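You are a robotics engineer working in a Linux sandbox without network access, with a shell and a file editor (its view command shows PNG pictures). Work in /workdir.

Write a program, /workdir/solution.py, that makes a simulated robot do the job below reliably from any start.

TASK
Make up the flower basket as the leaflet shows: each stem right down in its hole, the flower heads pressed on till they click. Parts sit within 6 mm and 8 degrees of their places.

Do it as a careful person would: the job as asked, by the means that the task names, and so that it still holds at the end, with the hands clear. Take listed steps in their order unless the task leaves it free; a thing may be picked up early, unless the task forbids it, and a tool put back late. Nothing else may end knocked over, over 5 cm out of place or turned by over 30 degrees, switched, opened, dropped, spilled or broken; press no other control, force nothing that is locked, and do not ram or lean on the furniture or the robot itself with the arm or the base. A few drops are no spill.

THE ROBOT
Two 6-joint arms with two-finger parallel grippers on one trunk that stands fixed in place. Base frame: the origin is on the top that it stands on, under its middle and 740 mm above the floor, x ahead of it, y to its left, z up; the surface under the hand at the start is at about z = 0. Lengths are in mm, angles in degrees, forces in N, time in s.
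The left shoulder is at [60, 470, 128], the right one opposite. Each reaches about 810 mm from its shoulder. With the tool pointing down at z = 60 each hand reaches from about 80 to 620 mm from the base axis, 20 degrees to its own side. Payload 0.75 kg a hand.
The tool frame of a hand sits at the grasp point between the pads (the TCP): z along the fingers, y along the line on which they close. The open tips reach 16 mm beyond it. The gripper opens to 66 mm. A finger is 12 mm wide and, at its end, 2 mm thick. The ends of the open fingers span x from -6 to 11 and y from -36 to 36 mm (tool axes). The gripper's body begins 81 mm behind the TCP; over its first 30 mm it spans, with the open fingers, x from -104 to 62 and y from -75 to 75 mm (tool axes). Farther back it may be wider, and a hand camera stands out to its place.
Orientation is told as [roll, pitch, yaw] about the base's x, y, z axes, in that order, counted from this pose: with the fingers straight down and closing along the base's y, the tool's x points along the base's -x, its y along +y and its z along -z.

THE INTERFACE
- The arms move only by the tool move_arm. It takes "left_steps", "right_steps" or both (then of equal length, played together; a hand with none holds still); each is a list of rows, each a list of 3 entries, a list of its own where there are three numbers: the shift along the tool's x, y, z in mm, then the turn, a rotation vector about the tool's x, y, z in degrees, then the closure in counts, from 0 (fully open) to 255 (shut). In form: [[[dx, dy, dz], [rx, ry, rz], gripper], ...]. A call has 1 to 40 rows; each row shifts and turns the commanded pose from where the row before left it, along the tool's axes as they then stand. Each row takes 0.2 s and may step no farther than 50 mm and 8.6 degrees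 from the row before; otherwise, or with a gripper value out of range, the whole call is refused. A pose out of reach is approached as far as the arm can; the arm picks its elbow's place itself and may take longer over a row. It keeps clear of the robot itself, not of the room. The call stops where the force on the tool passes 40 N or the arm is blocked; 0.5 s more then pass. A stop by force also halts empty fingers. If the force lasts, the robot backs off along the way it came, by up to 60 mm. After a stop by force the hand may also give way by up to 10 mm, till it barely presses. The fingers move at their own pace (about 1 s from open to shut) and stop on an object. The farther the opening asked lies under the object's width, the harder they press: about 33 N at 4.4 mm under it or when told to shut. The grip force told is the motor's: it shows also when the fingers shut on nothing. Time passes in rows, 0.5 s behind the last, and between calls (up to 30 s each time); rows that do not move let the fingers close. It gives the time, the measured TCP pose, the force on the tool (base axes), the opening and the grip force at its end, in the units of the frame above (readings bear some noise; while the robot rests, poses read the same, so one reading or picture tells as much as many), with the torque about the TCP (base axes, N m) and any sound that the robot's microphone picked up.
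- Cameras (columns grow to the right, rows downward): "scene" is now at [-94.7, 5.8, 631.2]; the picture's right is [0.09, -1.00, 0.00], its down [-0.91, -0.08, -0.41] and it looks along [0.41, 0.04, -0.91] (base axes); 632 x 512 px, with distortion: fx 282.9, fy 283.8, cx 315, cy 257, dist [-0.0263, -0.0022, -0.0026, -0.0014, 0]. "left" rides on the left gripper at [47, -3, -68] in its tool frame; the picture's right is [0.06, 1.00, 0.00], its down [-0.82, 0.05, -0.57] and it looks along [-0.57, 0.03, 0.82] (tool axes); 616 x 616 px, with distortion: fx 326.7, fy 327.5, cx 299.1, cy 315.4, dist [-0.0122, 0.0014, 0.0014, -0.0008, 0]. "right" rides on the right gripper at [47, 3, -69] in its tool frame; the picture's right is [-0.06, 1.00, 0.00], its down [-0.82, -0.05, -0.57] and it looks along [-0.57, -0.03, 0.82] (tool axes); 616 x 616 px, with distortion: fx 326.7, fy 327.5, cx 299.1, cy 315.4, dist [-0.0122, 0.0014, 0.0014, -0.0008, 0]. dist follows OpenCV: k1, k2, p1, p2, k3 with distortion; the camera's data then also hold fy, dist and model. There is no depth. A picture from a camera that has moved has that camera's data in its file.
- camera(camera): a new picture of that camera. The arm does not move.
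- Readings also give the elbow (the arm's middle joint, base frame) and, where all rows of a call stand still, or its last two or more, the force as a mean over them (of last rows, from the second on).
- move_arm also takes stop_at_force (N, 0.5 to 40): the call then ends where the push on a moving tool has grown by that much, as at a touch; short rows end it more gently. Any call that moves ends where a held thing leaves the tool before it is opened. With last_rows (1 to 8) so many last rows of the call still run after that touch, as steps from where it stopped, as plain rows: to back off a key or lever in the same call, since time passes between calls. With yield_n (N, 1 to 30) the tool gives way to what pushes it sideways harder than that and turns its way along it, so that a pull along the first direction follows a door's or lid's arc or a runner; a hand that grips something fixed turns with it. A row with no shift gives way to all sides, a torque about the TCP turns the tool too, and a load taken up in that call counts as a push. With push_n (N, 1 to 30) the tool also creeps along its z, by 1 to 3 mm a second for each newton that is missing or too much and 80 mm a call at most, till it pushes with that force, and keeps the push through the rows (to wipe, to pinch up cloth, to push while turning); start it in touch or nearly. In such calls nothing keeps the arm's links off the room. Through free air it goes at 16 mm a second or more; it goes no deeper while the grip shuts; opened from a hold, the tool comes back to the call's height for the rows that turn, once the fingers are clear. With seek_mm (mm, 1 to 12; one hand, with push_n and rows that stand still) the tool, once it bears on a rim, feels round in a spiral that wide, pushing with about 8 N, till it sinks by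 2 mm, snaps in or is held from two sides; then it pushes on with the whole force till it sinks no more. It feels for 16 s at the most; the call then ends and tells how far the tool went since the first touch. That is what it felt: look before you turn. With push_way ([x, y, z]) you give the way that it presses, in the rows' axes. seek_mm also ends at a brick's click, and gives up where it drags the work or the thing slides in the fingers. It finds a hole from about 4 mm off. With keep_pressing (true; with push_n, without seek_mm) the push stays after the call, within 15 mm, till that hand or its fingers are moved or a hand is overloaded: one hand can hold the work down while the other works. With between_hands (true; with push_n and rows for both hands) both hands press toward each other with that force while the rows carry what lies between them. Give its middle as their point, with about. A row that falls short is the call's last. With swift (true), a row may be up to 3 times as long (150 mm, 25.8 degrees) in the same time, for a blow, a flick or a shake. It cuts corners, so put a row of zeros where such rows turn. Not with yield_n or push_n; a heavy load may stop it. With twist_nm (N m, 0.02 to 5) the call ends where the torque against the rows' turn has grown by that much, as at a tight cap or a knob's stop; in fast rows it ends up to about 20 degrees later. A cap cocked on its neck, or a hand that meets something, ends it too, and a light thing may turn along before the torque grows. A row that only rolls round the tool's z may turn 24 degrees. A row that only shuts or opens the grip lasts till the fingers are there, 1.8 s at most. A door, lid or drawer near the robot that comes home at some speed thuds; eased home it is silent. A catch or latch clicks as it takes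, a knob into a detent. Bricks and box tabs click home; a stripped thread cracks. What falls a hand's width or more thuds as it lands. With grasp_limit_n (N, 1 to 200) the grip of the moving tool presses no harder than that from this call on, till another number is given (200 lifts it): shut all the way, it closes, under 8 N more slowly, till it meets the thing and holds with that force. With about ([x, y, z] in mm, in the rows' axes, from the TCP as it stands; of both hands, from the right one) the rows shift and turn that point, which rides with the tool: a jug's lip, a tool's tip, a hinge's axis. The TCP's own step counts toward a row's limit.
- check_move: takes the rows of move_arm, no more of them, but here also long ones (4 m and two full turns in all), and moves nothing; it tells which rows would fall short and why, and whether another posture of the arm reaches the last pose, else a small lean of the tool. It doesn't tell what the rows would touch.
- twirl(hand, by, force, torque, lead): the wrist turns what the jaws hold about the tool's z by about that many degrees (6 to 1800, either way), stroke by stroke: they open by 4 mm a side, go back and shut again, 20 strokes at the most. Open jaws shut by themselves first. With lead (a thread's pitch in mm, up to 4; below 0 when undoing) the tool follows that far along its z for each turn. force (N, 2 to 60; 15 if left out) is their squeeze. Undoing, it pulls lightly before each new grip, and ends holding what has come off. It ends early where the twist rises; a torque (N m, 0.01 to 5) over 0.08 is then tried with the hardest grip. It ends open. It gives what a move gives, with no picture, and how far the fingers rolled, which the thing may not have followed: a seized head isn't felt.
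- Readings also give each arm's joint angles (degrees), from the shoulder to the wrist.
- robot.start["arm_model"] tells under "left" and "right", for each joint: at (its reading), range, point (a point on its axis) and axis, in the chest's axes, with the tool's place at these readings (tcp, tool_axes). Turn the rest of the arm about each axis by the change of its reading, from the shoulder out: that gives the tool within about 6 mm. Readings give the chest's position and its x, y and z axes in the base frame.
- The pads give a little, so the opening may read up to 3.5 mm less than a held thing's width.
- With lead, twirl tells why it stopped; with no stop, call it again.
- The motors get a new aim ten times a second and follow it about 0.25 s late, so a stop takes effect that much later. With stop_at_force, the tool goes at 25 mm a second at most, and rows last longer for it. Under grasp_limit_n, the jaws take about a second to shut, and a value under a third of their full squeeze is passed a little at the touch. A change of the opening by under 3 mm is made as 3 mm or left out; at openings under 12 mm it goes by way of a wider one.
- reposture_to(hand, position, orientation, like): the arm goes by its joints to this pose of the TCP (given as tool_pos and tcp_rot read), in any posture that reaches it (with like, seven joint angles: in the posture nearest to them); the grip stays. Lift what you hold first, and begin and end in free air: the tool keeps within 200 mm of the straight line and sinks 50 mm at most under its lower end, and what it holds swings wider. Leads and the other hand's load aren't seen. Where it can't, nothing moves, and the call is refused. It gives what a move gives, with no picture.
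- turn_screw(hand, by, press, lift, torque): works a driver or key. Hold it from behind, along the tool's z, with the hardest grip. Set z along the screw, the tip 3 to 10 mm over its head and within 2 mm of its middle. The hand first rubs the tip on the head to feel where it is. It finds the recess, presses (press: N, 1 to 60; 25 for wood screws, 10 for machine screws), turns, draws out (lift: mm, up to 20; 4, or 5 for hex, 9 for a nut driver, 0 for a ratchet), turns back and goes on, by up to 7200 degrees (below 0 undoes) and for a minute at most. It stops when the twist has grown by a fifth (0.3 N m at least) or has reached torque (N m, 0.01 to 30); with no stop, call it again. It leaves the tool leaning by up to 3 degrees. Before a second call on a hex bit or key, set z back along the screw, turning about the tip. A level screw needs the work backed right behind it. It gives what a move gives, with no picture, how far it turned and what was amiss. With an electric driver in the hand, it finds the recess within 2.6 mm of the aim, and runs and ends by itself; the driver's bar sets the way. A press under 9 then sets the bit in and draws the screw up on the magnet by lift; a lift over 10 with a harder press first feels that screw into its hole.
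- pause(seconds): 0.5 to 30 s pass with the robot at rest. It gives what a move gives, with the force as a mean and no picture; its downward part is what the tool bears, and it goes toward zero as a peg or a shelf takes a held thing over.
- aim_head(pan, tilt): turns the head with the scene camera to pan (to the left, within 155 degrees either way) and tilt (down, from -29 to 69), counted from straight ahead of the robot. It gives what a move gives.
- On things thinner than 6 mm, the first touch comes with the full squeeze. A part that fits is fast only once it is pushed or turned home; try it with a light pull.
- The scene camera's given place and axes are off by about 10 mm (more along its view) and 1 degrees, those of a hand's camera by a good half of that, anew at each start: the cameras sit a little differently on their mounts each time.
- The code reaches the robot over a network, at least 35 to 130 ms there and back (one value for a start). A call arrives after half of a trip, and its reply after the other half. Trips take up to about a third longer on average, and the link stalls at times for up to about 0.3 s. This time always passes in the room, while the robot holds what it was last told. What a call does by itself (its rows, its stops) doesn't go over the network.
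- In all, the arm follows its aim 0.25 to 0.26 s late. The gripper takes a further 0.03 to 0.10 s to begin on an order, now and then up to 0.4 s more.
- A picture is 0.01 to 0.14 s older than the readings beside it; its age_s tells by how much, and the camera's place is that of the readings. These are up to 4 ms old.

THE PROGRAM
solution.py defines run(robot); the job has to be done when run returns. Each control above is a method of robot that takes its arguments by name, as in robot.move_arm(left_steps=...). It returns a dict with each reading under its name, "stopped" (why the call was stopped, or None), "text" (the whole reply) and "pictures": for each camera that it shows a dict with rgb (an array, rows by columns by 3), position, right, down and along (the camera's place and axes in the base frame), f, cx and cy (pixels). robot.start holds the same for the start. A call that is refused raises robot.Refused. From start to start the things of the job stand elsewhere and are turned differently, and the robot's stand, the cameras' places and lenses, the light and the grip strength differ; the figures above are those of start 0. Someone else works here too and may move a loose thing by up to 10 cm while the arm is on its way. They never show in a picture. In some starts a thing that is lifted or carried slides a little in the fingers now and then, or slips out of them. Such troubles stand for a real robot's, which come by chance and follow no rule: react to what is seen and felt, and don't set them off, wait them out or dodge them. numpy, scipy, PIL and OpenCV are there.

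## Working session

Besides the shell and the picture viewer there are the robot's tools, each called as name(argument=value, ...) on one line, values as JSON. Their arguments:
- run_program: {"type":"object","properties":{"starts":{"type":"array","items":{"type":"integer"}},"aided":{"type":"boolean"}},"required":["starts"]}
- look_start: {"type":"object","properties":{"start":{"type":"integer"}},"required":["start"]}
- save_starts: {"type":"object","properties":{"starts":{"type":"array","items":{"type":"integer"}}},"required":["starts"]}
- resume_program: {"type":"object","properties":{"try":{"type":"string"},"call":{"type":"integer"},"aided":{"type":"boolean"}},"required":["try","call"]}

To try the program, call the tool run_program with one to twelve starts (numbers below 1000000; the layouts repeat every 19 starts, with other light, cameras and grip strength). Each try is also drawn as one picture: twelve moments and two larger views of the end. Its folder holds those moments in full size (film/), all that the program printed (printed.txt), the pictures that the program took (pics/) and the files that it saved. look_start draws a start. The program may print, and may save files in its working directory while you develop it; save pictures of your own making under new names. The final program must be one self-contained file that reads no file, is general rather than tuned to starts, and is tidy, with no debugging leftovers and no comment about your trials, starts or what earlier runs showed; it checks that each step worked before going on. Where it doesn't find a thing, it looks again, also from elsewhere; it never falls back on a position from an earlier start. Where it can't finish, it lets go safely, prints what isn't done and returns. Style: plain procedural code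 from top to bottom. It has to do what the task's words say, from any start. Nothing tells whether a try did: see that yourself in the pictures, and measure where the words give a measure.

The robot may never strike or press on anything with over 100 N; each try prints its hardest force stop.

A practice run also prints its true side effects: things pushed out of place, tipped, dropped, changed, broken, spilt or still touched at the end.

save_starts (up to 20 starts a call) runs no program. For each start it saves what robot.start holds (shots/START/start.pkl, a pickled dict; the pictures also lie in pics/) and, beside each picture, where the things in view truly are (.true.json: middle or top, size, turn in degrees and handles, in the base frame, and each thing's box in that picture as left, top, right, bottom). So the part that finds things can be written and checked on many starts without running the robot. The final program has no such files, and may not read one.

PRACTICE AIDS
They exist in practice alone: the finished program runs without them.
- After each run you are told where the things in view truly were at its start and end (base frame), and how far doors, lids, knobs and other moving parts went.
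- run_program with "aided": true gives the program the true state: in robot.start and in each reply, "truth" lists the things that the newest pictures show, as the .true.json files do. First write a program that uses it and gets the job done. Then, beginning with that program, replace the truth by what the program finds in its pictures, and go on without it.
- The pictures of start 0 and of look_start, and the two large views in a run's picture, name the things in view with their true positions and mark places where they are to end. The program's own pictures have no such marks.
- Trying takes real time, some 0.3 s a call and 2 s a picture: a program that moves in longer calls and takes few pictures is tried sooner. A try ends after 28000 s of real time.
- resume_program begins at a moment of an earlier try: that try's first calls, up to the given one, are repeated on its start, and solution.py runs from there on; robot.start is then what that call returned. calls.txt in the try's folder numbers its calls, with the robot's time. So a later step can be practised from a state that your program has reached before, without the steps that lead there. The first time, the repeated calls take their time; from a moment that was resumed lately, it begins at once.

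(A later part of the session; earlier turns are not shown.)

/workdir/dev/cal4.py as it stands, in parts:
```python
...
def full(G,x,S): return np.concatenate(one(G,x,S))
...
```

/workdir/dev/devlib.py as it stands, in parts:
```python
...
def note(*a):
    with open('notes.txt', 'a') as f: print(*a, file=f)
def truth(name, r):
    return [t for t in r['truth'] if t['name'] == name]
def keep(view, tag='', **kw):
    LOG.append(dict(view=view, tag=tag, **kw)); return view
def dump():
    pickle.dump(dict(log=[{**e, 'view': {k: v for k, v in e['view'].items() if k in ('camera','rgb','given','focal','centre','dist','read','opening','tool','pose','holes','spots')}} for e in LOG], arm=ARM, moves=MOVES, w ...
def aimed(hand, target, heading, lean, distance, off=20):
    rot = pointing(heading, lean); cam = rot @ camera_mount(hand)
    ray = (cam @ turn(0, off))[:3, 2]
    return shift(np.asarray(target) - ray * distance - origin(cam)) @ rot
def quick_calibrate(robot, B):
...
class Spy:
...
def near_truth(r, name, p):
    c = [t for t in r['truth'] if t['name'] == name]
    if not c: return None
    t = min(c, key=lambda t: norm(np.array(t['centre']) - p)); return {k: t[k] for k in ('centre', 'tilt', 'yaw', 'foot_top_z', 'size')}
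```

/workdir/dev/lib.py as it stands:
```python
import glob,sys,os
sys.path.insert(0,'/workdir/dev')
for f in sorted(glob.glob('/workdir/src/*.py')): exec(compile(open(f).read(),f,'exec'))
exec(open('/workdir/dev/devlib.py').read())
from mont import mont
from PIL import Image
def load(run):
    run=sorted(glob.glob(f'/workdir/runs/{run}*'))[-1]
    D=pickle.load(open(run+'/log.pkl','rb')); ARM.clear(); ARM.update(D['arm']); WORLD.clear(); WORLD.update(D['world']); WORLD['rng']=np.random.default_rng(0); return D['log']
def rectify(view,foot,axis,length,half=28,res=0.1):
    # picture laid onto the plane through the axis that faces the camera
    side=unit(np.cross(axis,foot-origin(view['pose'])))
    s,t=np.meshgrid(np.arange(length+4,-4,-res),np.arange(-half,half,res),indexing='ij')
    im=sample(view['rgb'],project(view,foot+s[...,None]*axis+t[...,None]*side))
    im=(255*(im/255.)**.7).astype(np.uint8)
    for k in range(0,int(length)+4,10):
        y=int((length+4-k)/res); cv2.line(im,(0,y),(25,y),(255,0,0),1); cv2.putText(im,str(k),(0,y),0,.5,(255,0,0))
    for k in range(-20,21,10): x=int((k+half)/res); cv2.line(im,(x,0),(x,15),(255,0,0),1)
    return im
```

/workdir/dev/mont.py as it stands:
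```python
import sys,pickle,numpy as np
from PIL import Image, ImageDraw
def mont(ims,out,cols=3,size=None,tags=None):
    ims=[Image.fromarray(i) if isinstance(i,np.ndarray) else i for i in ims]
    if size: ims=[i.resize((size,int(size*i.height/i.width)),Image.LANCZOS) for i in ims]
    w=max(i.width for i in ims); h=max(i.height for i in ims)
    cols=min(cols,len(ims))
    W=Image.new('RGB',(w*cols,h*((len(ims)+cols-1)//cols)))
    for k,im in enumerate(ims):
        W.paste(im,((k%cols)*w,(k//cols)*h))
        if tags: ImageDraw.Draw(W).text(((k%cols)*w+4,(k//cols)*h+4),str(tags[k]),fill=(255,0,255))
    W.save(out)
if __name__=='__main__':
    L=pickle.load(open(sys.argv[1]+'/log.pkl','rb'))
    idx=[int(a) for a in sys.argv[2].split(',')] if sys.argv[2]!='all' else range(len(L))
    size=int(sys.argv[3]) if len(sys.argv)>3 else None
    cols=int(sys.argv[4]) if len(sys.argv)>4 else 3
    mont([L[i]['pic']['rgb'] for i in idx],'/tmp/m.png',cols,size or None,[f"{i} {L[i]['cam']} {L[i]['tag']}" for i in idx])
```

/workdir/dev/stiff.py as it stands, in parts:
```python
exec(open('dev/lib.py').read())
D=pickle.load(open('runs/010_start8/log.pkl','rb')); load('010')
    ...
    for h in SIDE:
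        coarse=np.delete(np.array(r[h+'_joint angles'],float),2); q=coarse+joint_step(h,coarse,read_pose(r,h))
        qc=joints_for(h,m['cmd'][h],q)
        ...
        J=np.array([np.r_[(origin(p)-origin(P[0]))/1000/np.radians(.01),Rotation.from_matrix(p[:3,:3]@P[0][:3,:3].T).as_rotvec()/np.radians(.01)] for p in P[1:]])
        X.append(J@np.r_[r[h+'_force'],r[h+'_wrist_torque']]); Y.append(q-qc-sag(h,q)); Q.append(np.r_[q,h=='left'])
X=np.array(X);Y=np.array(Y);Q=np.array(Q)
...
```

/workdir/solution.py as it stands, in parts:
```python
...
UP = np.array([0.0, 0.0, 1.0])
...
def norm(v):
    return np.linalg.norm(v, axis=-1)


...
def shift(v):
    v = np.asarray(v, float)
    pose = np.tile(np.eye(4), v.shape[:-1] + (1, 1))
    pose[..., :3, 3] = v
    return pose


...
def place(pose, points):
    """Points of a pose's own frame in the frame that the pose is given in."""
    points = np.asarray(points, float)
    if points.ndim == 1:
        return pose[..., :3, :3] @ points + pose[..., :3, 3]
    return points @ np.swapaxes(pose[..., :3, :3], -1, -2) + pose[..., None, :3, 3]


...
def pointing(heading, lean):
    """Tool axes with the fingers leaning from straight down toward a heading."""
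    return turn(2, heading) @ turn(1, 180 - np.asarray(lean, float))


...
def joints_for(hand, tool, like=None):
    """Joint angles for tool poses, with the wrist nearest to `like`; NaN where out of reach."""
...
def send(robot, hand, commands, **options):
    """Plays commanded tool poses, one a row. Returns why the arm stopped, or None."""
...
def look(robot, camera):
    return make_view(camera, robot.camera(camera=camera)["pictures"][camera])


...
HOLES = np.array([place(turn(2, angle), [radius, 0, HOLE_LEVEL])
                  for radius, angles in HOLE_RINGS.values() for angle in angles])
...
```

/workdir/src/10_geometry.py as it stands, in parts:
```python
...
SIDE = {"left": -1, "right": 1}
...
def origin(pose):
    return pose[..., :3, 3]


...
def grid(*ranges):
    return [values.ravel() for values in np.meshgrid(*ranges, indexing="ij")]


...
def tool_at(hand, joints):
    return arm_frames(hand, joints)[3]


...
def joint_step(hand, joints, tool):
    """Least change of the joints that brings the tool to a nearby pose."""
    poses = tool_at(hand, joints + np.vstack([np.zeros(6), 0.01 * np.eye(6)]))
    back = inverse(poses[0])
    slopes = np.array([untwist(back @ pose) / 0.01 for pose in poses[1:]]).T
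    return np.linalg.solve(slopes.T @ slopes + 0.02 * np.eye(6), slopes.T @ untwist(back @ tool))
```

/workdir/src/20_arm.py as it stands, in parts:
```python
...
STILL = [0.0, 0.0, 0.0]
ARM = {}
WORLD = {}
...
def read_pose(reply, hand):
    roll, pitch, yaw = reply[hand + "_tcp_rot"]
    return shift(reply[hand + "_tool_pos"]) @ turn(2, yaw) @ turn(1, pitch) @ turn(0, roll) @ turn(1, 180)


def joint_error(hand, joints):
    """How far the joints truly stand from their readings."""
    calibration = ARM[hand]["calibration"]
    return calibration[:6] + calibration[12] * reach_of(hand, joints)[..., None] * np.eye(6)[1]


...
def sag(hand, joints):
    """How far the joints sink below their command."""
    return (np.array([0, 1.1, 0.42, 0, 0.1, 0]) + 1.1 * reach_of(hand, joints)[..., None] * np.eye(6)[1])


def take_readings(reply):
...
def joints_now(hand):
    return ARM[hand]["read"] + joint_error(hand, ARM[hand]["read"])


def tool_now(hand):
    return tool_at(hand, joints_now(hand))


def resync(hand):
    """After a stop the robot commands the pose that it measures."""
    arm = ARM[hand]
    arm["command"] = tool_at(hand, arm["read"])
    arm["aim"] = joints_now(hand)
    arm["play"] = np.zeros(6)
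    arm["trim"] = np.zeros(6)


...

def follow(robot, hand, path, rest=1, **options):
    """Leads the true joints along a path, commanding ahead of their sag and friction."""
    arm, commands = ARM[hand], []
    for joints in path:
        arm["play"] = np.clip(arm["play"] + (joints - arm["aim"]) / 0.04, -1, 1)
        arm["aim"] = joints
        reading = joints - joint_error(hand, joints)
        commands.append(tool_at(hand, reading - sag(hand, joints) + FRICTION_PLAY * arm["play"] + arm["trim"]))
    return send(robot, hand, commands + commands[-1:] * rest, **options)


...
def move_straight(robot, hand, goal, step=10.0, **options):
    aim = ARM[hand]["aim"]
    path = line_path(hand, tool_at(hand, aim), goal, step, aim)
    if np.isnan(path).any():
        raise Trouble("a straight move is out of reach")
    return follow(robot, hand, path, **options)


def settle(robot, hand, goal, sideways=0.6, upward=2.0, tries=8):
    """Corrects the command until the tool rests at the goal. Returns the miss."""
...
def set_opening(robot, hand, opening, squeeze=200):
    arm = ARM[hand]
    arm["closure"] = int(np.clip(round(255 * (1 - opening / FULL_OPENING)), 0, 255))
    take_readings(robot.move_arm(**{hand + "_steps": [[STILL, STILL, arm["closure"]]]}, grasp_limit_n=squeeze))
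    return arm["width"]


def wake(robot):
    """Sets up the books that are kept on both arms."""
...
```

```bash
cd /workdir && cat > dev/drift.py <<'EOF'
exec(open('dev/lib.py').read())
run=sys.argv[1]; load(run); D=pickle.load(open(sorted(glob.glob(f'runs/{run}*'))[-1]+'/log.pkl','rb'))
import matplotlib; matplotlib.use('Agg'); import matplotlib.pyplot as plt
fig,ax=plt.subplots(2,2,figsize=(16,8))
for a,h in enumerate(SIDE):
    E=[];prev=None
    for m in D['moves'][2:]:
        r=m['r']
        if prev is not None and np.allclose(prev,m['cmd'][h]): continue
        prev=m['cmd'][h]
        coarse=np.delete(np.array(r[h+'_joint angles'],float),2); q=coarse+joint_step(h,coarse,read_pose(r,h))
        P=tool_at(h,q+np.vstack([np.zeros(6),.01*np.eye(6)]))
        J=np.array([np.r_[(origin(p)-origin(P[0]))/1000/np.radians(.01),Rotation.from_matrix(p[:3,:3]@P[0][:3,:3].T).as_rotvec()/np.radians(.01)] for p in P[1:]])
        tau=J@np.r_[r[h+'_force'],r[h+'_wrist_torque']]
        T=tool_at(h,q-sag(h,q)-tau*np.array([.2,.225,.2,.2,.15,.2]))
        E.append(np.r_[origin(T)-origin(prev),Rotation.from_matrix(T[:3,:3]@prev[:3,:3].T).as_rotvec(degrees=True)])
    E=np.array(E); ax[a,0].plot(E[:,:3],'.-'); ax[a,1].plot(E[:,3:],'.-'); ax[a,0].set_title(h); ax[a,0].grid(); ax[a,1].grid()
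plt.tight_layout(); plt.savefig('/tmp/m.png',dpi=80)
EOF
python3 dev/drift.py 010
```

```text
Traceback (most recent call last):
  File "/workdir/dev/drift.py", line 3, in <module>
    import matplotlib; matplotlib.use('Agg'); import matplotlib.pyplot as plt
    ^^^^^^^^^^^^^^^^^
ModuleNotFoundError: No module named 'matplotlib'
```

View /tmp/m.png

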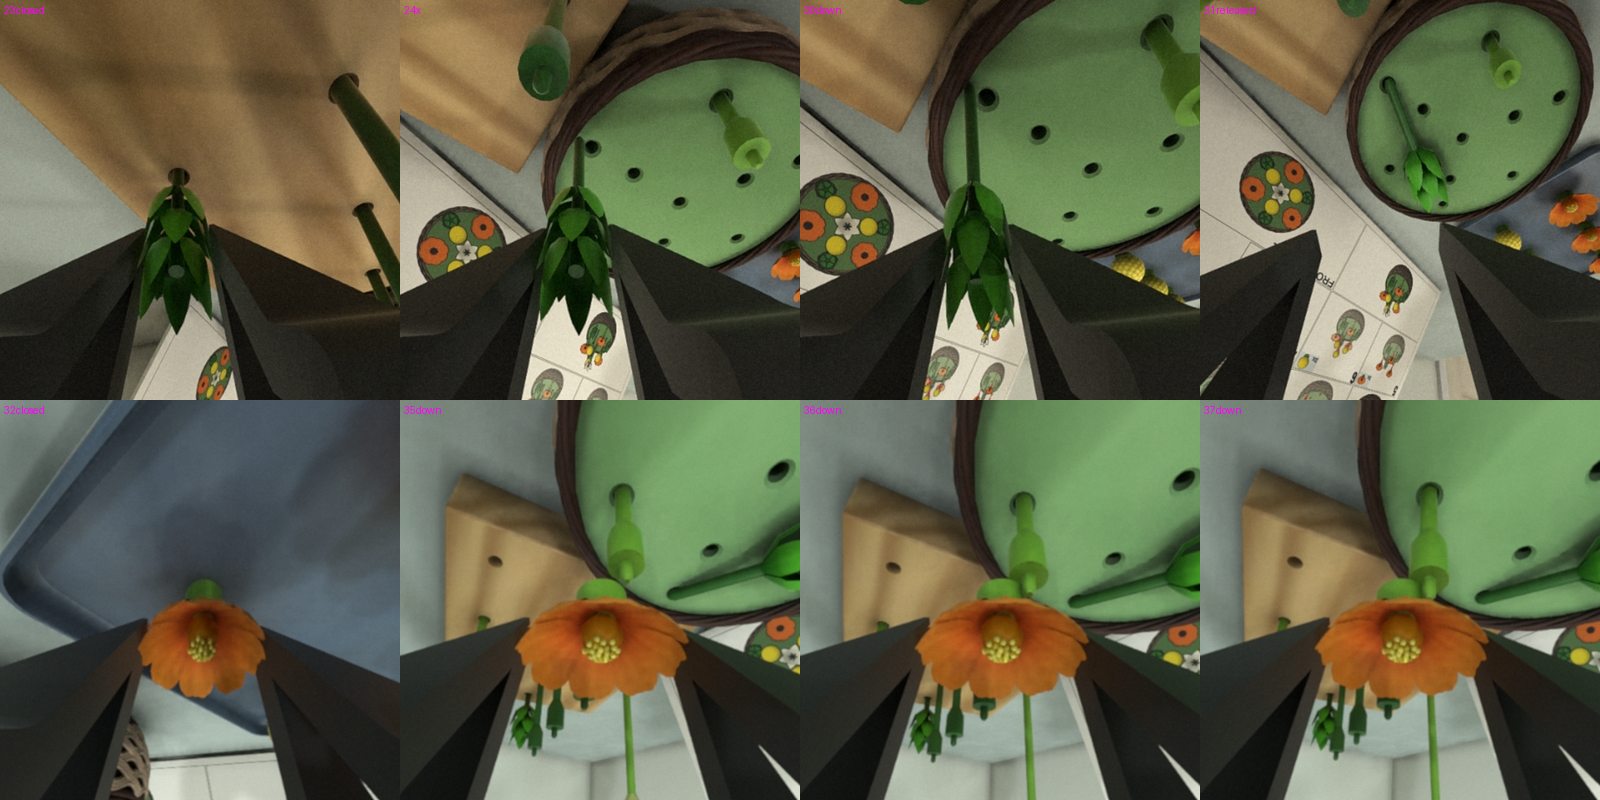

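```bash
cd /workdir && cat >> dev/lib.py <<'EOF'
def plot(Y,title='',w=800,h=330,X=None):
    Y=np.atleast_2d(np.asarray(Y,float).T).T; im=np.full((h,w,3),255,np.uint8); lo,hi=np.nanmin(Y),np.nanmax(Y); X=np.arange(len(Y)) if X is None else np.asarray(X)
    fy=lambda v:int(h-15-(v-lo)/(hi-lo+1e-9)*(h-35)); fx=lambda v:int(45+(v-X.min())/(np.ptp(X)+1e-9)*(w-55))
    st=10**np.floor(np.log10((hi-lo)/2.5+1e-9)); st*=2 if (hi-lo)/st>12 else 1
    for v in np.arange(np.ceil(lo/st)*st,hi,st): cv2.line(im,(45,fy(v)),(w,fy(v)),(220,220,220)); cv2.putText(im,f'{v:.3g}',(0,fy(v)+4),0,.4,(0,0,0))
    for v in np.linspace(X.min(),X.max(),9): cv2.putText(im,f'{v:.0f}',(fx(v)-12,h-2),0,.4,(0,0,0))
    for k in range(Y.shape[1]): cv2.polylines(im,[np.array([[fx(x),fy(v)] for x,v in zip(X,Y[:,k]) if v==v])],False,[(255,0,0),(0,160,0),(0,0,255),(200,150,0),(200,0,200),(0,170,170)][k%6],1,cv2.LINE_AA)
    cv2.putText(im,title,(50,14),0,.5,(0,0,0)); return im
EOF
sed -i '/matplotlib/d; s/^fig,ax.*/P_=[]/; s/E=np.array(E); ax.*/E=np.array(E); P_+=[plot(E[:,:3],h),plot(E[:,3:],h+" rot")]/; s/^plt.tight.*/mont(P_,"\/tmp\/m.png",2)/' dev/drift.py && python3 dev/drift.py 010
```

```text
(no output)
```

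View /tmp/m.png

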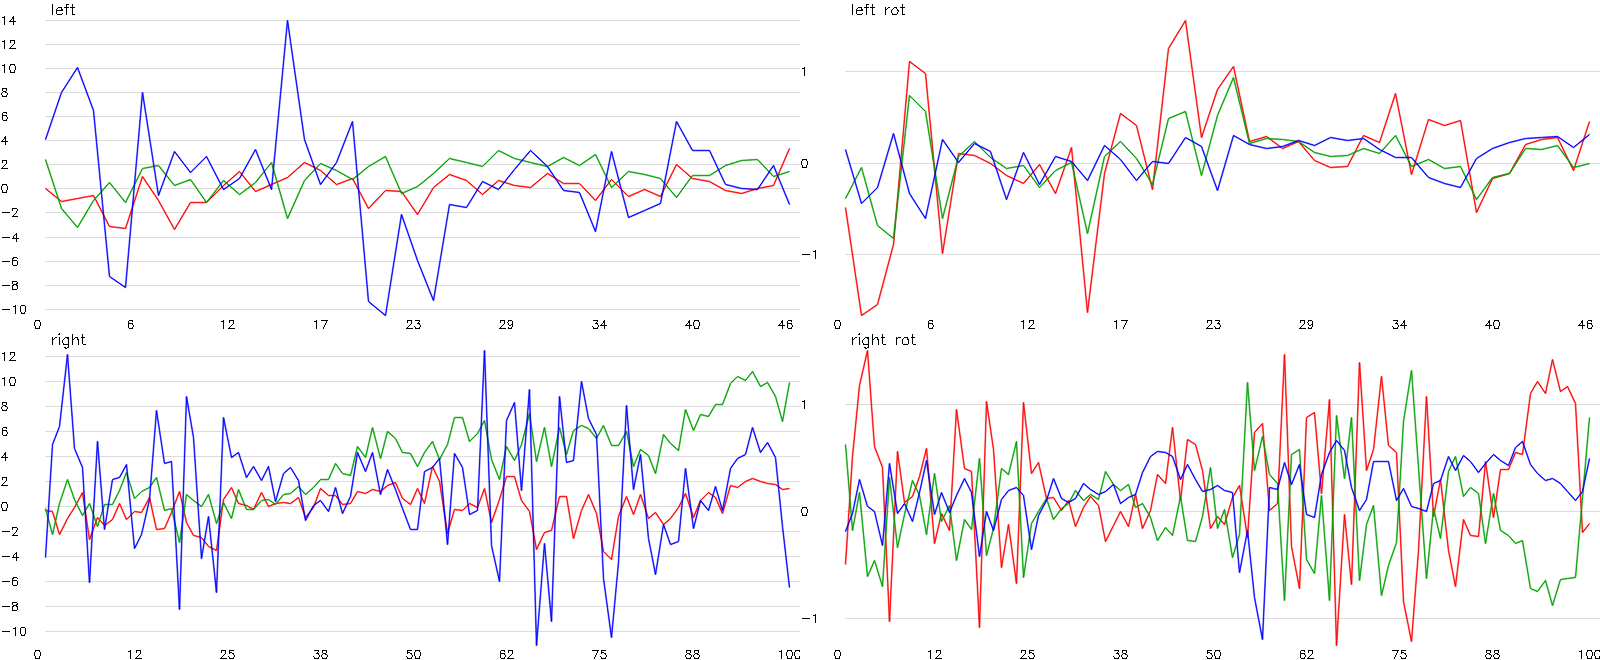

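```bash
cd /workdir && python3 - <<'EOF'
s=open('src/20_arm.py').read()
s=s.replace('''def follow(robot, hand, path, rest=1, **options):
    """Leads the true joints along a path, commanding ahead of their sag and friction."""''','''def strain(hand, joints, force):
    """How far the joints must be commanded beyond their place for the tool to exert a force."""
    points = origin(tool_at(hand, joints + np.vstack([np.zeros(6), 0.01 * np.eye(6)])))
    return COMPLIANCE * ((points[1:] - points[0]) / np.radians(0.01) / 1000 @ force)


def follow(robot, hand, path, rest=1, forces=None, **options):
    """Leads the true joints along a path, commanding ahead of their sag and friction."""''')
s=s.replace("    for joints in path:\n        arm[\"play\"]","    for row, joints in enumerate(path):\n        arm[\"play\"]")
s=s.replace("reading = joints - joint_error(hand, joints)\n        commands","reading = joints - joint_error(hand, joints) + (0 if forces is None else strain(hand, joints, forces[row]))\n        commands")
s=s.replace("STILL =","COMPLIANCE = np.array([0.2, 0.225, 0.2, 0.2, 0.15, 0.2])\nSTILL =",1)
open('src/20_arm.py','w').write(s)
EOF
cat > dev/e9.py <<'EOF'
def run(robot):
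    robot=Spy(robot)
    try: go(robot)
    finally: dump()
def go(robot):
    B=np.array(truth('foam-filled basket',robot.start)[0]['centre']); wake(robot)
    def rep(h,p,az,lean):
        r=take_readings(robot.reposture_to(hand=h,position=list(map(float,p)),orientation=[0,-lean,az])); resync(h)
        if not r['stopped']: ARM[h]['command']=shift(p)@pointing(az,lean)
    rep('left',[340,270,290],-30,15); h='right'; p=np.r_[B[:2],75]
    rep(h,p+[0,0,130],58,25); set_opening(robot,h,0)
    G=shift(p)@pointing(58,25)
    def state(tag): note(tag,origin(tool_now(h))-p,'F',ARM[h]['force'],'q-cmd',ARM[h]['read']-joints_for(h,ARM[h]['command'],ARM[h]['read']),'T',robot.last['right_wrist_torque'])
    def home(tag):
        move_straight(robot,h,shift([0,0,45])@G,10); move_straight(robot,h,shift([0,0,15])@G,4,rest=3); state(tag)
        robot.camera(camera=h); t=near_truth(robot.last,'foam-filled basket',B); note('    basket',t['centre'],t['yaw'])
    home('A0'); home('A0 again')
    move_straight(robot,h,shift([0,0,-40])@G,4); state('pressed in one'); home('A1')
    for i in range(11): move_straight(robot,h,shift([0,0,-4*i])@G,2)
    state('pressed in ten'); home('A2')
    rep(h,p+[0,0,60],58,25); home('after reposture')
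    move_straight(robot,h,shift([0,0,-10])@G,2); state('touch'); q=joints_now(h); ARM[h]['aim']=q
    for f in (5,10,15,20,25,30,20,10,0):
        follow(robot,h,[q],rest=3,forces=[-f*UP]); state(f'load {f}')
    home('A3')
    move_straight(robot,h,shift([0,0,-7])@G,2); state('touch')
    way=(ARM[h]['command'][:3,:3].T@-UP).tolist()
    for f in (10,25):
        r=take_readings(robot.move_arm(right_steps=[[STILL,STILL,255]]*10,push_n=f,push_way=way)); state(f'push_n {f}'); note(r['text'][-500:])
    take_readings(robot.pause(seconds=1)); state('pause')
    home('A4')
EOF
cat src/[1-4]*.py dev/devlib.py dev/e9.py > solution.py
```

```text
(no output)
```

run_program(starts=[8], aided=true)

```text
start 8: the program ran to its end; ended at 84 s after 51 calls; force stops 1, the hardest at 47 N; side effects: posy basket is still touched; picture: runs/011_start8/film.png
truly, at the start (base frame, mm): foam-filled basket middle [334.0, 6.0, 31.0], turned -161.0 degrees; short stem middle [273.0, -136.0, 44.0], turned -91.0 degrees; long stem middle [331.0, -136.0, 59.0], turned -91.0 degrees; leaf sprig middle [271.0, -301.0, 48.0], turned -91.0 degrees; short stem middle [272.0, -191.0, 44.0], turned -91.0 degrees; long stem middle [330.0, -191.0, 59.0], turned -91.0 degrees; leaf sprig middle [329.0, -301.0, 48.0], turned -91.0 degrees; short stem middle [271.0, -246.0, 44.0], turned -91.0 degrees; long stem middle [329.0, -246.0, 59.0], turned -91.0 degrees; leaf sprig middle [387.0, -247.0, 48.0], turned -91.0 degrees; lily middle [387.0, -192.0, 89.0], turned -91.0 degrees; cosmos head middle [264.0, 319.0, 17.0], turned -82.0 degrees; pompom head middle [337.0, 329.0, 24.0], turned -82.0 degrees; cosmos head middle [274.0, 249.0, 17.0], turned -82.0 degrees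; pompom head middle [347.0, 260.0, 24.0], turned -82.0 degrees; cosmos head middle [284.0, 180.0, 17.0], turned -82.0 degrees
truly, at the end (base frame, mm): foam-filled basket middle [341.0, 20.0, 31.0], turned -159.0 degrees; short stem middle [273.0, -136.0, 44.0], turned -91.0 degrees; long stem middle [331.0, -136.0, 59.0], turned -91.0 degrees; leaf sprig middle [271.0, -301.0, 48.0], turned -91.0 degrees; short stem middle [272.0, -191.0, 44.0], turned -91.0 degrees; long stem middle [330.0, -191.0, 59.0], turned -91.0 degrees; leaf sprig middle [329.0, -301.0, 48.0], turned -91.0 degrees; short stem middle [271.0, -246.0, 44.0], turned -91.0 degrees; long stem middle [329.0, -246.0, 59.0], turned -91.0 degrees; leaf sprig middle [387.0, -247.0, 48.0], turned -91.0 degrees; lily middle [387.0, -192.0, 89.0], turned -91.0 degrees; cosmos head middle [264.0, 319.0, 17.0], turned -82.0 degrees; pompom head middle [337.0, 329.0, 24.0], turned -82.0 degrees; cosmos head middle [274.0, 249.0, 17.0], turned -82.0 degrees; pompom head middle [347.0, 260.0, 24.0], turned -82.0 degrees; cosmos head middle [284.0, 180.0, 17.0], turned -82.0 degrees
```

```bash
cd /workdir && cat runs/011_start8/notes.txt | cut -c1-200 | grep -v -E '^(right_|left_|chest|head pan)'
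```

```text
A0 [-1.2  0.1 14.5] F [0.  0.1 3.6] q-cmd [-0.03  0.34  0.33  0.18 -0.08 -0.18] T [-0.17, 0.14, -0.03]
    basket [334.0, 6.0, 31.0] -161.0
A0 again [-2.1  0.8 15.7] F [ 0.5 -0.4  3.7] q-cmd [ 0.05  0.29  0.18  0.33  0.12 -0.31] T [-0.2, 0.11, -0.01]
    basket [334.0, 6.0, 31.0] -161.0
pressed in one [ 4.9 11.1 -2.3] F [-4.7 -9.  31.9] q-cmd [ 0.05 -2.43 -1.55 -0.14  0.27  0.05] T [-0.21, 0.09, -0.01]
A1 [-2.3  0.8 14.5] F [-0.4  0.7  4. ] q-cmd [ 0.16  0.4   0.2  -0.05  0.1   0.34] T [-0.17, 0.14, -0.04]
    basket [336.0, 10.0, 31.0] -161.0
pressed in ten [ 3.1 11.1  1. ] F [-5.2 -8.1 35.9] q-cmd [ 0.21 -3.12 -0.82 -0.18 -0.46  0.22] T [-0.38, 0.28, 0.0]
A2 [-3.7 -1.  12.3] F [ 0.7 -0.3  3.4] q-cmd [ 0.08  0.23  0.87  0.4  -0.22 -0.23] T [-0.19, 0.08, 0.0]
    basket [338.0, 13.0, 31.0] -160.0
after reposture [-0.7 -0.6 14.6] F [-0.2  1.1  3.4] q-cmd [ 0.2   0.41  0.1  -0.01  0.38  0.28] T [-0.16, 0.16, -0.06]
    basket [338.0, 13.0, 31.0] -160.0
touch [0.9 2.6 1.3] F [-0.6 -0.7 14.6] q-cmd [ 0.15 -0.47 -0.41  0.25  0.36 -0.24] T [-0.28, 0.21, -0.03]
load 5 [0.9 2.6 1.3] F [-1.1 -2.7  9.6] q-cmd [ 0.17 -0.17 -0.35 -0.05  0.16  0.11] T [0.03, 0.04, 0.01]
load 10 [0.9 2.6 1.3] F [-0.7 -0.1 15.5] q-cmd [ 0.17 -0.84 -0.6  -0.06 -0.07  0.12] T [-0.23, 0.21, -0.04]
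load 15 [0.8 2.6 1.2] F [-0.2  1.9 21.6] q-cmd [ 0.19 -1.5  -0.85 -0.1  -0.31 -0.02] T [-0.34, 0.05, -0.02]
load 20 [0.7 2.6 1.2] F [-3.1 -4.8 24.3] q-cmd [ 0.2  -2.22 -0.98 -0.13 -0.71  0.02] T [0.1, -0.2, 0.09]
load 25 [0.7 2.7 1.2] F [-0.9  0.6 31.4] q-cmd [ 0.21 -2.82 -1.37 -0.15 -0.76  0.04] T [-0.23, 0.15, 0.02]
!! 38 stopped in row 3 (right hand): the force on the tool passed its limit at 47 N (the readings are from after the stop); the commanded pose is now the measured one
load 30 [1.7 2.3 1.7] F [ 0.  -0.1 -0.2] q-cmd [ 0.  0. -0.  0. -0. -0.] T [0.09, 0.0, 0.0]
load 20 [0.7 2.9 1.3] F [-4.1 -5.6 15. ] q-cmd [ 0.04 -2.06 -0.57  0.27 -0.44 -0.4 ] T [-0.05, -0.13, 0.02]
load 10 [0.9 2.8 1.4] F [-1.9 -4.3  5.8] q-cmd [-0.03 -0.82  0.15  0.5  -0.3  -0.46] T [0.05, -0.16, 0.06]
load 0 [1.6 4.  3.4] F [-0.2 -1.4 -4.5] q-cmd [ 0.    0.39  0.61  0.35 -0.17 -0.14] T [0.15, -0.12, -0.01]
A3 [ 0.5  2.9 25.2] F [-0.5 -1.   3. ] q-cmd [ 0.16 -0.24 -0.58  0.42  0.4   0.01] T [-0.1, 0.15, -0.03]
    basket [339.0, 15.0, 31.0] -160.0
touch [0.6 2.4 3.2] F [0.5 0.1 4.1] q-cmd [ 0.14 -0.43 -0.24  0.37  0.16 -0.07] T [-0.16, 0.14, -0.01]
push_n 10 [2.2 5.2 1.2] F [-1.1 -0.3 12.7] q-cmd [ 0.14 -0.24  0.23  0.32 -1.72 -0.12] T [-0.27, 0.17, -0.04]
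, -27.4, 57.9]
right joints allow a turn about the tool's z of: [170.0, -180.0]
stops so far: 1, the hardest at 47 N
push_n 25 [ 5.8 11.9  1. ] F [-4.4 -6.9 28.7] q-cmd [ 0.14  0.01  0.81  0.25 -5.24 -0.15] T [-0.36, 0.22, -0.02]
, -30.1, 58.0]
right joints allow a turn about the tool's z of: [170.0, -180.0]
stops so far: 1, the hardest at 47 N
pause [ 5.8 12.   1. ] F [-4.6 -7.5 29.2] q-cmd [ 0.15 -0.02  0.89  0.24 -5.39 -0.14] T [-0.35, 0.22, -0.04]
A4 [2.3 6.2 1.2] F [-0.4 -0.8 14.4] q-cmd [ 0.15  1.38  2.17  0.32 -5.57 -0.05] T [-0.28, 0.23, -0.04]
    basket [341.0, 20.0, 31.0] -159.0
```

```bash
cd /workdir
sed -i 's/arm\["command"\] = tool_at(hand, arm\["read"\])/arm["command"] = tool_at(hand, arm["read"] - sag(hand, arm["read"]))/' src/20_arm.py
cat > dev/e10.py <<'EOF'
GRIP=np.array([3,0,9.])
def run(robot):
    robot=Spy(robot)
    try: go(robot)
    finally: dump()
def go(robot):
    tb=truth('foam-filled basket',robot.start)[0]; B=np.array(tb['centre'])
    quick_calibrate(robot,B); Bk=WORLD['basket']; off=np.r_[origin(Bk)[:2]-B[:2],0]
    H=place(Bk,HOLES)
    def state(h,tag): note(tag,origin(tool_now(h)),'aim',origin(tool_at(h,ARM[h]['aim'])),'F',ARM[h]['force'],'w',ARM[h]['width'],robot.last.get(h+'_finger_force'),'|',[k for k in robot.last if 'sound' in k])
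    def tr(c,name,p,tag='x'):
        keep(look(robot,c),tag,truth=robot.last['truth']); t=near_truth(robot.last,name,p); note('     ',name,t and (t['centre'],t['tilt'],t['foot_top_z'])); return t
    def pose(p,az,lean): return shift(p)@pointing(az,lean)@shift(-GRIP)
    def pick(h,p,az,lean,opening,squeeze=200):
        G=pose(p,az,lean)
        move_straight(robot,h,shift([0,0,70])@G@shift([0,0,-30]),25); set_opening(robot,h,opening); move_straight(robot,h,G@shift([0,0,-30]),12); keep(look(robot,h),'pre',truth=robot.last['truth']); move_straight(robot,h,G,6); settle(robot,h,G,1,1.5,3); state(h,'at grasp')
        set_opening(robot,h,0,squeeze); state(h,'closed'); keep(look(robot,h),'closed',truth=robot.last['truth'])
        move_straight(robot,h,shift([0,0,40])@G,5); state(h,'lifted')
        move_straight(robot,h,pose(np.r_[p[:2],210],az,lean),20)
    def put(h,name,G,target,depth,obs=None):
        move_straight(robot,h,shift([0,0,35])@G,20); move_straight(robot,h,G,6); settle(robot,h,G); state(h,'over')
        for i in range(3):
            t=tr(h,name,origin(G),'over'); d=np.r_[(target-t['centre'])[:2],0]
            if norm(d)<.9: break
            G=shift(d)@G; move_straight(robot,h,G,2); settle(robot,h,G); state(h,'corrected')
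        if obs: keep(look(robot,obs),'obs',truth=robot.last['truth'])
        for d in depth:
            move_straight(robot,h,shift([0,0,-d])@G,2); state(h,f'down {d}'); tr(h,name,origin(G),'down')
        q=joints_now(h); ARM[h]['aim']=q; ARM[h]['play']*=0; follow(robot,h,[q])
        set_opening(robot,h,min(66,ARM[h]['width']+20)); state(h,'open')
        move_straight(robot,h,shift([0,0,25])@tool_now(h)@shift([0,0,-20]),8); return tr(h,name,origin(G),'released')
    def press(h,name,t,az,lean,opening):
        top=np.r_[t['centre'][:2]+off[:2]*.7,t['foot_top_z'][1]]
        G=shift(top)@pointing(az,lean)@shift([-8,0,-16])
        set_opening(robot,h,opening); move_straight(robot,h,shift([0,0,12])@G,6); settle(robot,h,shift([0,0,12])@G); move_straight(robot,h,shift([0,0,-2])@G,2); state(h,'touch'); tr(h,name,top,'touch')
        q=joints_now(h); ARM[h]['aim']=q; f0=0
        for f in (4,8,12,16,20,24,27):
            follow(robot,h,[q]*4,forces=-np.outer(np.linspace(f0,f,4),UP)); f0=f; state(h,f'load {f}')
            if 'click' in robot.last['text']: note(robot.last['text'][-300:]); break
        tr(h,name,top,'pressed'); q=joints_now(h); ARM[h]['aim']=q
        follow(robot,h,[q]*4,forces=-np.outer(np.linspace(f0,0,4),UP)); move_straight(robot,h,shift([0,0,40])@G,6); tr(h,name,top,'after')
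    S=sorted([t['centre'] for t in truth('short stem',robot.start)],key=lambda c:-c[1])
    Lg=sorted([t['centre'] for t in truth('long stem',robot.start)],key=lambda c:-c[1])
    k=4+int(np.argmax(H[4:7,1])); k2=1+int(np.argmin(H[1:4,1])); h='right'
    move_straight(robot,'left',aimed('left',H[0]+[0,0,30],-60,45,250,15),25)
    pick(h,np.r_[S[0][:2],4+65]+off*.5,35,30,36)
    t1=put(h,'short stem',pose(np.r_[H[k][:2],55+65+8],60,35),H[k]-off,(14,44),'left')
    move_straight(robot,h,pose([340,-120,230],30,25),25)
    pick(h,np.r_[Lg[0][:2],4+95]+off*.5,35,30,36)
    t2=put(h,'long stem',pose(np.r_[H[k2][:2],55+95+8],55,30),H[k2]-off,(14,44),'left')
    move_straight(robot,h,pose([340,-120,280],55,35),25)
    move_straight(robot,h,aimed(h,H[0]+[0,0,70],65,55,250,15),25)
    h='left'
    C=sorted([t['centre'] for t in truth('cosmos head',robot.start)],key=lambda c:c[1])
    P=sorted([t['centre'] for t in truth('pompom head',robot.start)],key=lambda c:c[1])
    pick(h,np.r_[C[0][:2],4+22]+off*.5,-35,25,66,20)
    t=put(h,'cosmos head',pose(np.r_[t1['centre'][:2]+off[:2],t1['foot_top_z'][1]+22+6],-55,25),np.array(t1['centre']),(6,10,14,18),'right')
    press(h,'cosmos head',t,-55,20,0)
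    move_straight(robot,h,pose([330,200,200],-35,25),25)
    pick(h,np.r_[P[0][:2],4+24]+off*.5,-35,20,56)
    t=put(h,'pompom head',pose(np.r_[t2['centre'][:2]+off[:2],t2['foot_top_z'][1]+24+6],-58,35),np.array(t2['centre']),(6,10,14,18),'right')
    press(h,'pompom head',t,-58,32,8)
EOF
cat src/[1-4]*.py dev/devlib.py dev/e10.py > solution.py
```

```text
(no output)
```

run_program(starts=[8], aided=true)

```text
start 8: the program crashed; ended at 201 s after 163 calls; force stops 0; side effects: none; picture: runs/012_start8/film.png
truly, at the start (base frame, mm): foam-filled basket middle [334.0, 6.0, 31.0], turned -161.0 degrees; short stem middle [273.0, -136.0, 44.0], turned -91.0 degrees; long stem middle [331.0, -136.0, 59.0], turned -91.0 degrees; leaf sprig middle [271.0, -301.0, 48.0], turned -91.0 degrees; short stem middle [272.0, -191.0, 44.0], turned -91.0 degrees; long stem middle [330.0, -191.0, 59.0], turned -91.0 degrees; leaf sprig middle [329.0, -301.0, 48.0], turned -91.0 degrees; short stem middle [271.0, -246.0, 44.0], turned -91.0 degrees; long stem middle [329.0, -246.0, 59.0], turned -91.0 degrees; leaf sprig middle [387.0, -247.0, 48.0], turned -91.0 degrees; lily middle [387.0, -192.0, 89.0], turned -91.0 degrees; cosmos head middle [264.0, 319.0, 17.0], turned -82.0 degrees; pompom head middle [337.0, 329.0, 24.0], turned -82.0 degrees; cosmos head middle [274.0, 249.0, 17.0], turned -82.0 degrees; pompom head middle [347.0, 260.0, 24.0], turned -82.0 degrees; cosmos head middle [284.0, 180.0, 17.0], turned -82.0 degrees
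truly, at the end (base frame, mm): foam-filled basket middle [335.0, 4.0, 31.0], turned -161.0 degrees; short stem middle [301.0, 157.0, 5.0], turned -104.0 degrees; long stem middle [347.0, -28.0, 77.0], turned -70.0 degrees; leaf sprig middle [271.0, -301.0, 48.0], turned -91.0 degrees; short stem middle [272.0, -191.0, 44.0], turned -91.0 degrees; long stem middle [330.0, -191.0, 59.0], turned -91.0 degrees; leaf sprig middle [329.0, -301.0, 48.0], turned -91.0 degrees; short stem middle [271.0, -246.0, 44.0], turned -91.0 degrees; long stem middle [329.0, -246.0, 59.0], turned -91.0 degrees; leaf sprig middle [387.0, -247.0, 48.0], turned -91.0 degrees; lily middle [387.0, -192.0, 89.0], turned -91.0 degrees; cosmos head middle [261.0, 337.0, 17.0], turned -82.0 degrees; pompom head middle [334.0, 345.0, 24.0], turned -82.0 degrees; cosmos head middle [271.0, 263.0, 17.0], turned -82.0 degrees; pompom head middle [345.0, 300.0, 18.0], turned -67.0 degrees; cosmos head middle [308.0, 144.0, 14.0], turned -153.0 degrees
Traceback (most recent call last):
  File "solution.py", line 578, in run
    try: go(robot)
         ~~^^^^^^^
  File "solution.py", line 635, in go
    t=put(h,'pompom head',pose(np.r_[t2['centre'][:2]+off[:2],t2['foot_top_z'][1]+24+6],-58,35),np.array(t2['centre']),(6,10,14,18),'right')
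  File "solution.py", line 599, in put
    G=shift(d)@G; move_straight(robot,h,G,2); settle(robot,h,G); state(h,'corrected')
                  ~~~~~~~~~~~~~^^^^^^^^^^^^^
  File "solution.py", line 266, in move_straight
    raise Trouble("a straight move is out of reach")
<run_path>.Trouble: a straight move is out of reach
```

```bash
cd /workdir && cat runs/012_start8/notes.txt | cut -c1-160 | grep -v -E '^(right_|left_|chest|head pan)'
```

```text
cal 0.1430765485806802 [336.23   3.8  168.92] 13 [10, 10, 10, 10, 10, 9, 9, 10, 10, 9, 10, 9, 8]
left [-0.09 -0.01  0.08  1.53 -1.52 -1.02 -3.69 -3.49  6.51 -0.02  0.05 -0.47  0.25]
right [-0.01  0.25  0.33 -0.83 -0.84 -1.74 -0.39  5.07  1.99  0.33  0.2   0.04  0.34]
at grasp [ 272.98 -138.2    79.33] aim [ 272.56 -138.19   78.29] F [ 1.8  0.8 -5.4] w 36.0 0.1 | []
closed [ 272.78 -138.01   79.53] aim [ 272.56 -138.19   78.29] F [0.7 0.3 0.4] w 10.4 33.7 | []
lifted [ 273.36 -139.33  119.29] aim [ 272.56 -138.19  118.29] F [ 0.7  0.4 -6.1] w 10.4 33.1 | []
over [317.11  54.05 136.69] aim [316.75  54.34 137.09] F [-5.  -9.7 -1.5] w 10.4 33.0 | []
      short stem ([316.0, 61.0, 101.0], 5, [61.0, 141.0])
corrected [316.69  52.74 137.41] aim [316.63  52.21 137.1 ] F [ 1.9  4.2 -4.1] w 10.4 33.1 | []
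      short stem ([316.0, 60.0, 102.0], 5, [62.0, 142.0])
corrected [316.21  51.43 138.71] aim [316.5   51.09 137.09] F [-5.  -6.5 -1.2] w 10.4 33.5 | []
      short stem ([315.0, 58.0, 103.0], 5, [63.0, 143.0])
corrected [316.8   51.85 136.72] aim [317.38  51.98 137.1 ] F [0.6 0.6 3.4] w 10.4 33.4 | []
down 14 [318.46  55.82 130.33] aim [317.38  51.98 123.09] F [2.1 6.6 9.8] w 10.3 32.7 | []
      short stem ([318.0, 61.0, 95.0], 3, [55.0, 134.0])
down 44 [321.98  61.91 127.89] aim [317.38  51.98  93.09] F [ 0.8  3.2 21.8] w 10.4 33.4 | []
      short stem ([320.0, 65.0, 95.0], 4, [55.0, 134.0])
open [321.97  62.92 128.39] aim [321.98  61.91 127.89] F [-0.1  0.3  1.3] w 30.7 0.0 | []
      short stem ([314.0, 108.0, 5.0], 87, [-4.0, 14.0])
at grasp [ 331.05 -138.43  108.73] aim [ 330.57 -138.2   108.3 ] F [-3.3 -6.4 -1.1] w 35.8 0.0 | []
closed [ 331.73 -138.4   109.23] aim [ 330.57 -138.2   108.3 ] F [-2.2 -5.1 -0.5] w 10.3 33.1 | []
lifted [ 330.38 -137.54  149.02] aim [ 330.56 -138.19  148.29] F [ 0.8  1.6 -5.3] w 10.4 33.2 | []
over [346.36 -30.74 166.72] aim [346.47 -30.82 167.29] F [-5.3 -6.6 -1.7] w 10.4 33.2 | []
      long stem ([344.0, -28.0, 116.0], 1, [61.0, 170.0])
corrected [347.97 -29.74 167.2 ] aim [347.8  -29.88 167.29] F [-5.5 -7.9 -3. ] w 10.4 32.8 | []
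      long stem ([346.0, -27.0, 116.0], 1, [62.0, 171.0])
down 14 [348.73 -29.39 153.01] aim [347.8  -29.88 153.29] F [-0.5  0.9  3.2] w 10.4 32.5 | []
      long stem ([346.0, -26.0, 102.0], 1, [48.0, 157.0])
down 44 [349.25 -28.59 127.46] aim [347.8  -29.88 123.29] F [-1.4  1.1  7.5] w 10.3 32.9 | []
      long stem ([347.0, -26.0, 77.0], 2, [22.0, 131.0])
open [349.46 -28.48 128.85] aim [349.25 -28.59 127.46] F [-3.4 -5.6 -2.9] w 30.2 0.1 | []
      long stem ([347.0, -26.0, 77.0], 2, [22.0, 131.0])
at grasp [283.57 179.37  35.53] aim [284.23 179.52  35.42] F [-4.2  5.5  3.1] w 66.0 0.0 | []
closed [285.36 178.79  35.93] aim [284.23 179.52  35.42] F [-3.4  4.4  1.3] w 34.3 17.8 | []
lifted [283.98 181.53  75.69] aim [284.23 179.52  75.42] F [ 0.2 -0.8 -6.8] w 34.2 17.5 | []
over [315.91 106.64  52.06] aim [315.61 106.69  51.43] F [-3.   5.3 -0.9] w 34.2 17.5 | []
      cosmos head ([315.0, 106.0, 33.0], 0, [21.0, 46.0])
corrected [314.52 108.94  51.06] aim [314.61 108.69  51.42] F [ 4.9 -8.9 -3.7] w 34.2 16.9 | []
      cosmos head ([314.0, 108.0, 32.0], 0, [20.0, 45.0])
down 6 [315.28 109.    45.48] aim [314.61 108.69  45.42] F [ 0.5 -0.2  4.1] w 34.2 17.2 | []
      cosmos head ([315.0, 108.0, 27.0], 1, [14.0, 39.0])
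down 10 [315.13 109.64  41.38] aim [314.61 108.69  41.42] F [ 1.1 -1.7  4.7] w 34.2 17.6 | []
      cosmos head ([314.0, 109.0, 23.0], 1, [10.0, 35.0])
down 14 [315.35 108.95  39.48] aim [314.61 108.69  37.42] F [ 0.8 -0.2  4.6] w 34.2 17.6 | []
      cosmos head ([315.0, 108.0, 21.0], 1, [8.0, 33.0])
down 18 [316.08 106.82  39.44] aim [314.61 108.69  33.42] F [ 0.8  0.6 10.6] w 34.2 17.1 | []
      cosmos head ([316.0, 106.0, 21.0], 1, [8.0, 34.0])
open [315.33 106.33  39.55] aim [316.08 106.82  39.44] F [ 2.2 -3.5 -2.3] w 54.2 0.1 | []
      cosmos head ([315.0, 106.0, 20.0], 3, [7.0, 34.0])
touch [318.13 101.47  51.59] aim [317.73 102.79  49.77] F [-0.2 -1.3  3.9] w 0.0 26.3 | []
      cosmos head ([315.0, 106.0, 20.0], 3, [7.0, 34.0])
load 4 [317.94 101.48  51.  ] aim [318.13 101.47  51.59] F [ 1.3 -0.1  5.6] w 0.0 26.0 | []
load 8 [318.29 101.01  50.74] aim [318.13 101.47  51.59] F [ 0.6  0.1 12.9] w 0.0 25.4 | []
load 12 [318.37 100.81  50.63] aim [318.13 101.47  51.59] F [-4.   3.9 15.4] w 0.0 25.9 | []
load 16 [318.28 100.81  50.63] aim [318.13 101.47  51.59] F [ 1.1 -1.4 20.2] w 0.0 26.0 | []
load 20 [318.29 100.13  50.45] aim [318.13 101.47  51.59] F [ 0.5  0.7 24.8] w 0.0 25.5 | []
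load 24 [318.1   99.84  50.46] aim [318.13 101.47  51.59] F [-3.   4.1 23.9] w 0.0 25.7 | []
load 27 [309.49 112.67  22.47] aim [318.13 101.47  51.59] F [ 0.3 -1.3  3.3] w 0.0 25.9 | []
      cosmos head ([306.0, 143.0, 14.0], 51, [-19.0, 47.0])
      cosmos head ([308.0, 144.0, 14.0], 51, [-19.0, 47.0])
at grasp [347.96 259.58  36.57] aim [347.9  259.06  37.49] F [-4.5  2.9  0.7] w 55.5 0.2 | []
closed [347.38 259.51  35.21] aim [347.9  259.06  37.49] F [-5.   4.2  0.6] w 0.0 25.4 | []
lifted [345.58 259.72  76.38] aim [347.9  259.05  77.48] F [-0.5 -0.1 -7. ] w 0.0 25.6 | []
over [347.98 -25.45 169.21] aim [347.79 -25.88 170.1 ] F [ 0.5 -2.  -4.5] w 0.0 25.9 | []
      pompom head ([345.0, 300.0, 18.0], 69, [-7.0, 44.0])
```

```bash
cd /workdir && cat > dev/e11.py <<'EOF'
def run(robot):
    robot=Spy(robot)
    try: go(robot)
    finally: dump()
def go(robot):
    wake(robot)
    def rep(h,p,az,lean):
        r=take_readings(robot.reposture_to(hand=h,position=list(map(float,p)),orientation=[0,-lean,az])); resync(h)
        if not r['stopped']: ARM[h]['command']=shift(p)@pointing(az,lean)
    rep('left',[340,270,290],-30,15); h='right'; p=np.array([330,0,200.])
    rep(h,p,58,30)
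    def state(tag): note(tag,origin(tool_now(h))-origin(ARM[h]['command']),'q-cmd',ARM[h]['read']-joints_for(h,ARM[h]['command'],ARM[h]['read']),robot.last['time_s'])
    state('start')
    for i in range(4): send(robot,h,[ARM[h]['command']]*3); state('still')
    send(robot,h,[shift([0,0,-10])@ARM[h]['command']]); state('down10')
    for i in range(10): send(robot,h,[shift([0,0,-1])@ARM[h]['command']]); state('z-1')
    for i in range(6): c=ARM[h]['command']; send(robot,h,[shift([0,0,-.25*k])@c for k in range(1,17)]); state('z-4 slow')
    for i in range(6): c=ARM[h]['command']; send(robot,h,[shift([0,0,-4])@c]*8); state('z-4 rest')
    p=origin(ARM[h]['command'])
    for i in range(1,9): rep(h,p+[0,0,-2*i],58,30); state('rep z-2')
    p=origin(ARM[h]['command'])
    rep(h,[300,-200,300],0,0); state('far'); rep(h,p+[0,0,100],58,30); state('far')
EOF
cat src/[1-4]*.py dev/devlib.py dev/e11.py > solution.py
```

```text
(no output)
```

run_program(starts=[8], aided=true)

```text
start 8: the program ran to its end; ended at 62 s after 39 calls; force stops 0; side effects: none; picture: runs/013_start8/film.png
truly, at the start (base frame, mm): foam-filled basket middle [334.0, 6.0, 31.0], turned -161.0 degrees; short stem middle [273.0, -136.0, 44.0], turned -91.0 degrees; long stem middle [331.0, -136.0, 59.0], turned -91.0 degrees; leaf sprig middle [271.0, -301.0, 48.0], turned -91.0 degrees; short stem middle [272.0, -191.0, 44.0], turned -91.0 degrees; long stem middle [330.0, -191.0, 59.0], turned -91.0 degrees; leaf sprig middle [329.0, -301.0, 48.0], turned -91.0 degrees; short stem middle [271.0, -246.0, 44.0], turned -91.0 degrees; long stem middle [329.0, -246.0, 59.0], turned -91.0 degrees; leaf sprig middle [387.0, -247.0, 48.0], turned -91.0 degrees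; lily middle [387.0, -192.0, 89.0], turned -91.0 degrees; cosmos head middle [264.0, 319.0, 17.0], turned -82.0 degrees; pompom head middle [337.0, 329.0, 24.0], turned -82.0 degrees; cosmos head middle [274.0, 249.0, 17.0], turned -82.0 degrees; pompom head middle [347.0, 260.0, 24.0], turned -82.0 degrees; cosmos head middle [284.0, 180.0, 17.0], turned -82.0 degrees
truly, at the end (base frame, mm): foam-filled basket middle [334.0, 6.0, 31.0], turned -161.0 degrees; short stem middle [273.0, -136.0, 44.0], turned -91.0 degrees; long stem middle [331.0, -136.0, 59.0], turned -91.0 degrees; leaf sprig middle [271.0, -301.0, 48.0], turned -91.0 degrees; short stem middle [272.0, -191.0, 44.0], turned -91.0 degrees; long stem middle [330.0, -191.0, 59.0], turned -91.0 degrees; leaf sprig middle [329.0, -301.0, 48.0], turned -91.0 degrees; short stem middle [271.0, -246.0, 44.0], turned -91.0 degrees; long stem middle [329.0, -246.0, 59.0], turned -91.0 degrees; leaf sprig middle [387.0, -247.0, 48.0], turned -91.0 degrees; lily middle [387.0, -192.0, 89.0], turned -91.0 degrees; cosmos head middle [264.0, 319.0, 17.0], turned -82.0 degrees; pompom head middle [337.0, 329.0, 24.0], turned -82.0 degrees; cosmos head middle [274.0, 249.0, 17.0], turned -82.0 degrees; pompom head middle [347.0, 260.0, 24.0], turned -82.0 degrees; cosmos head middle [284.0, 180.0, 17.0], turned -82.0 degrees
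```

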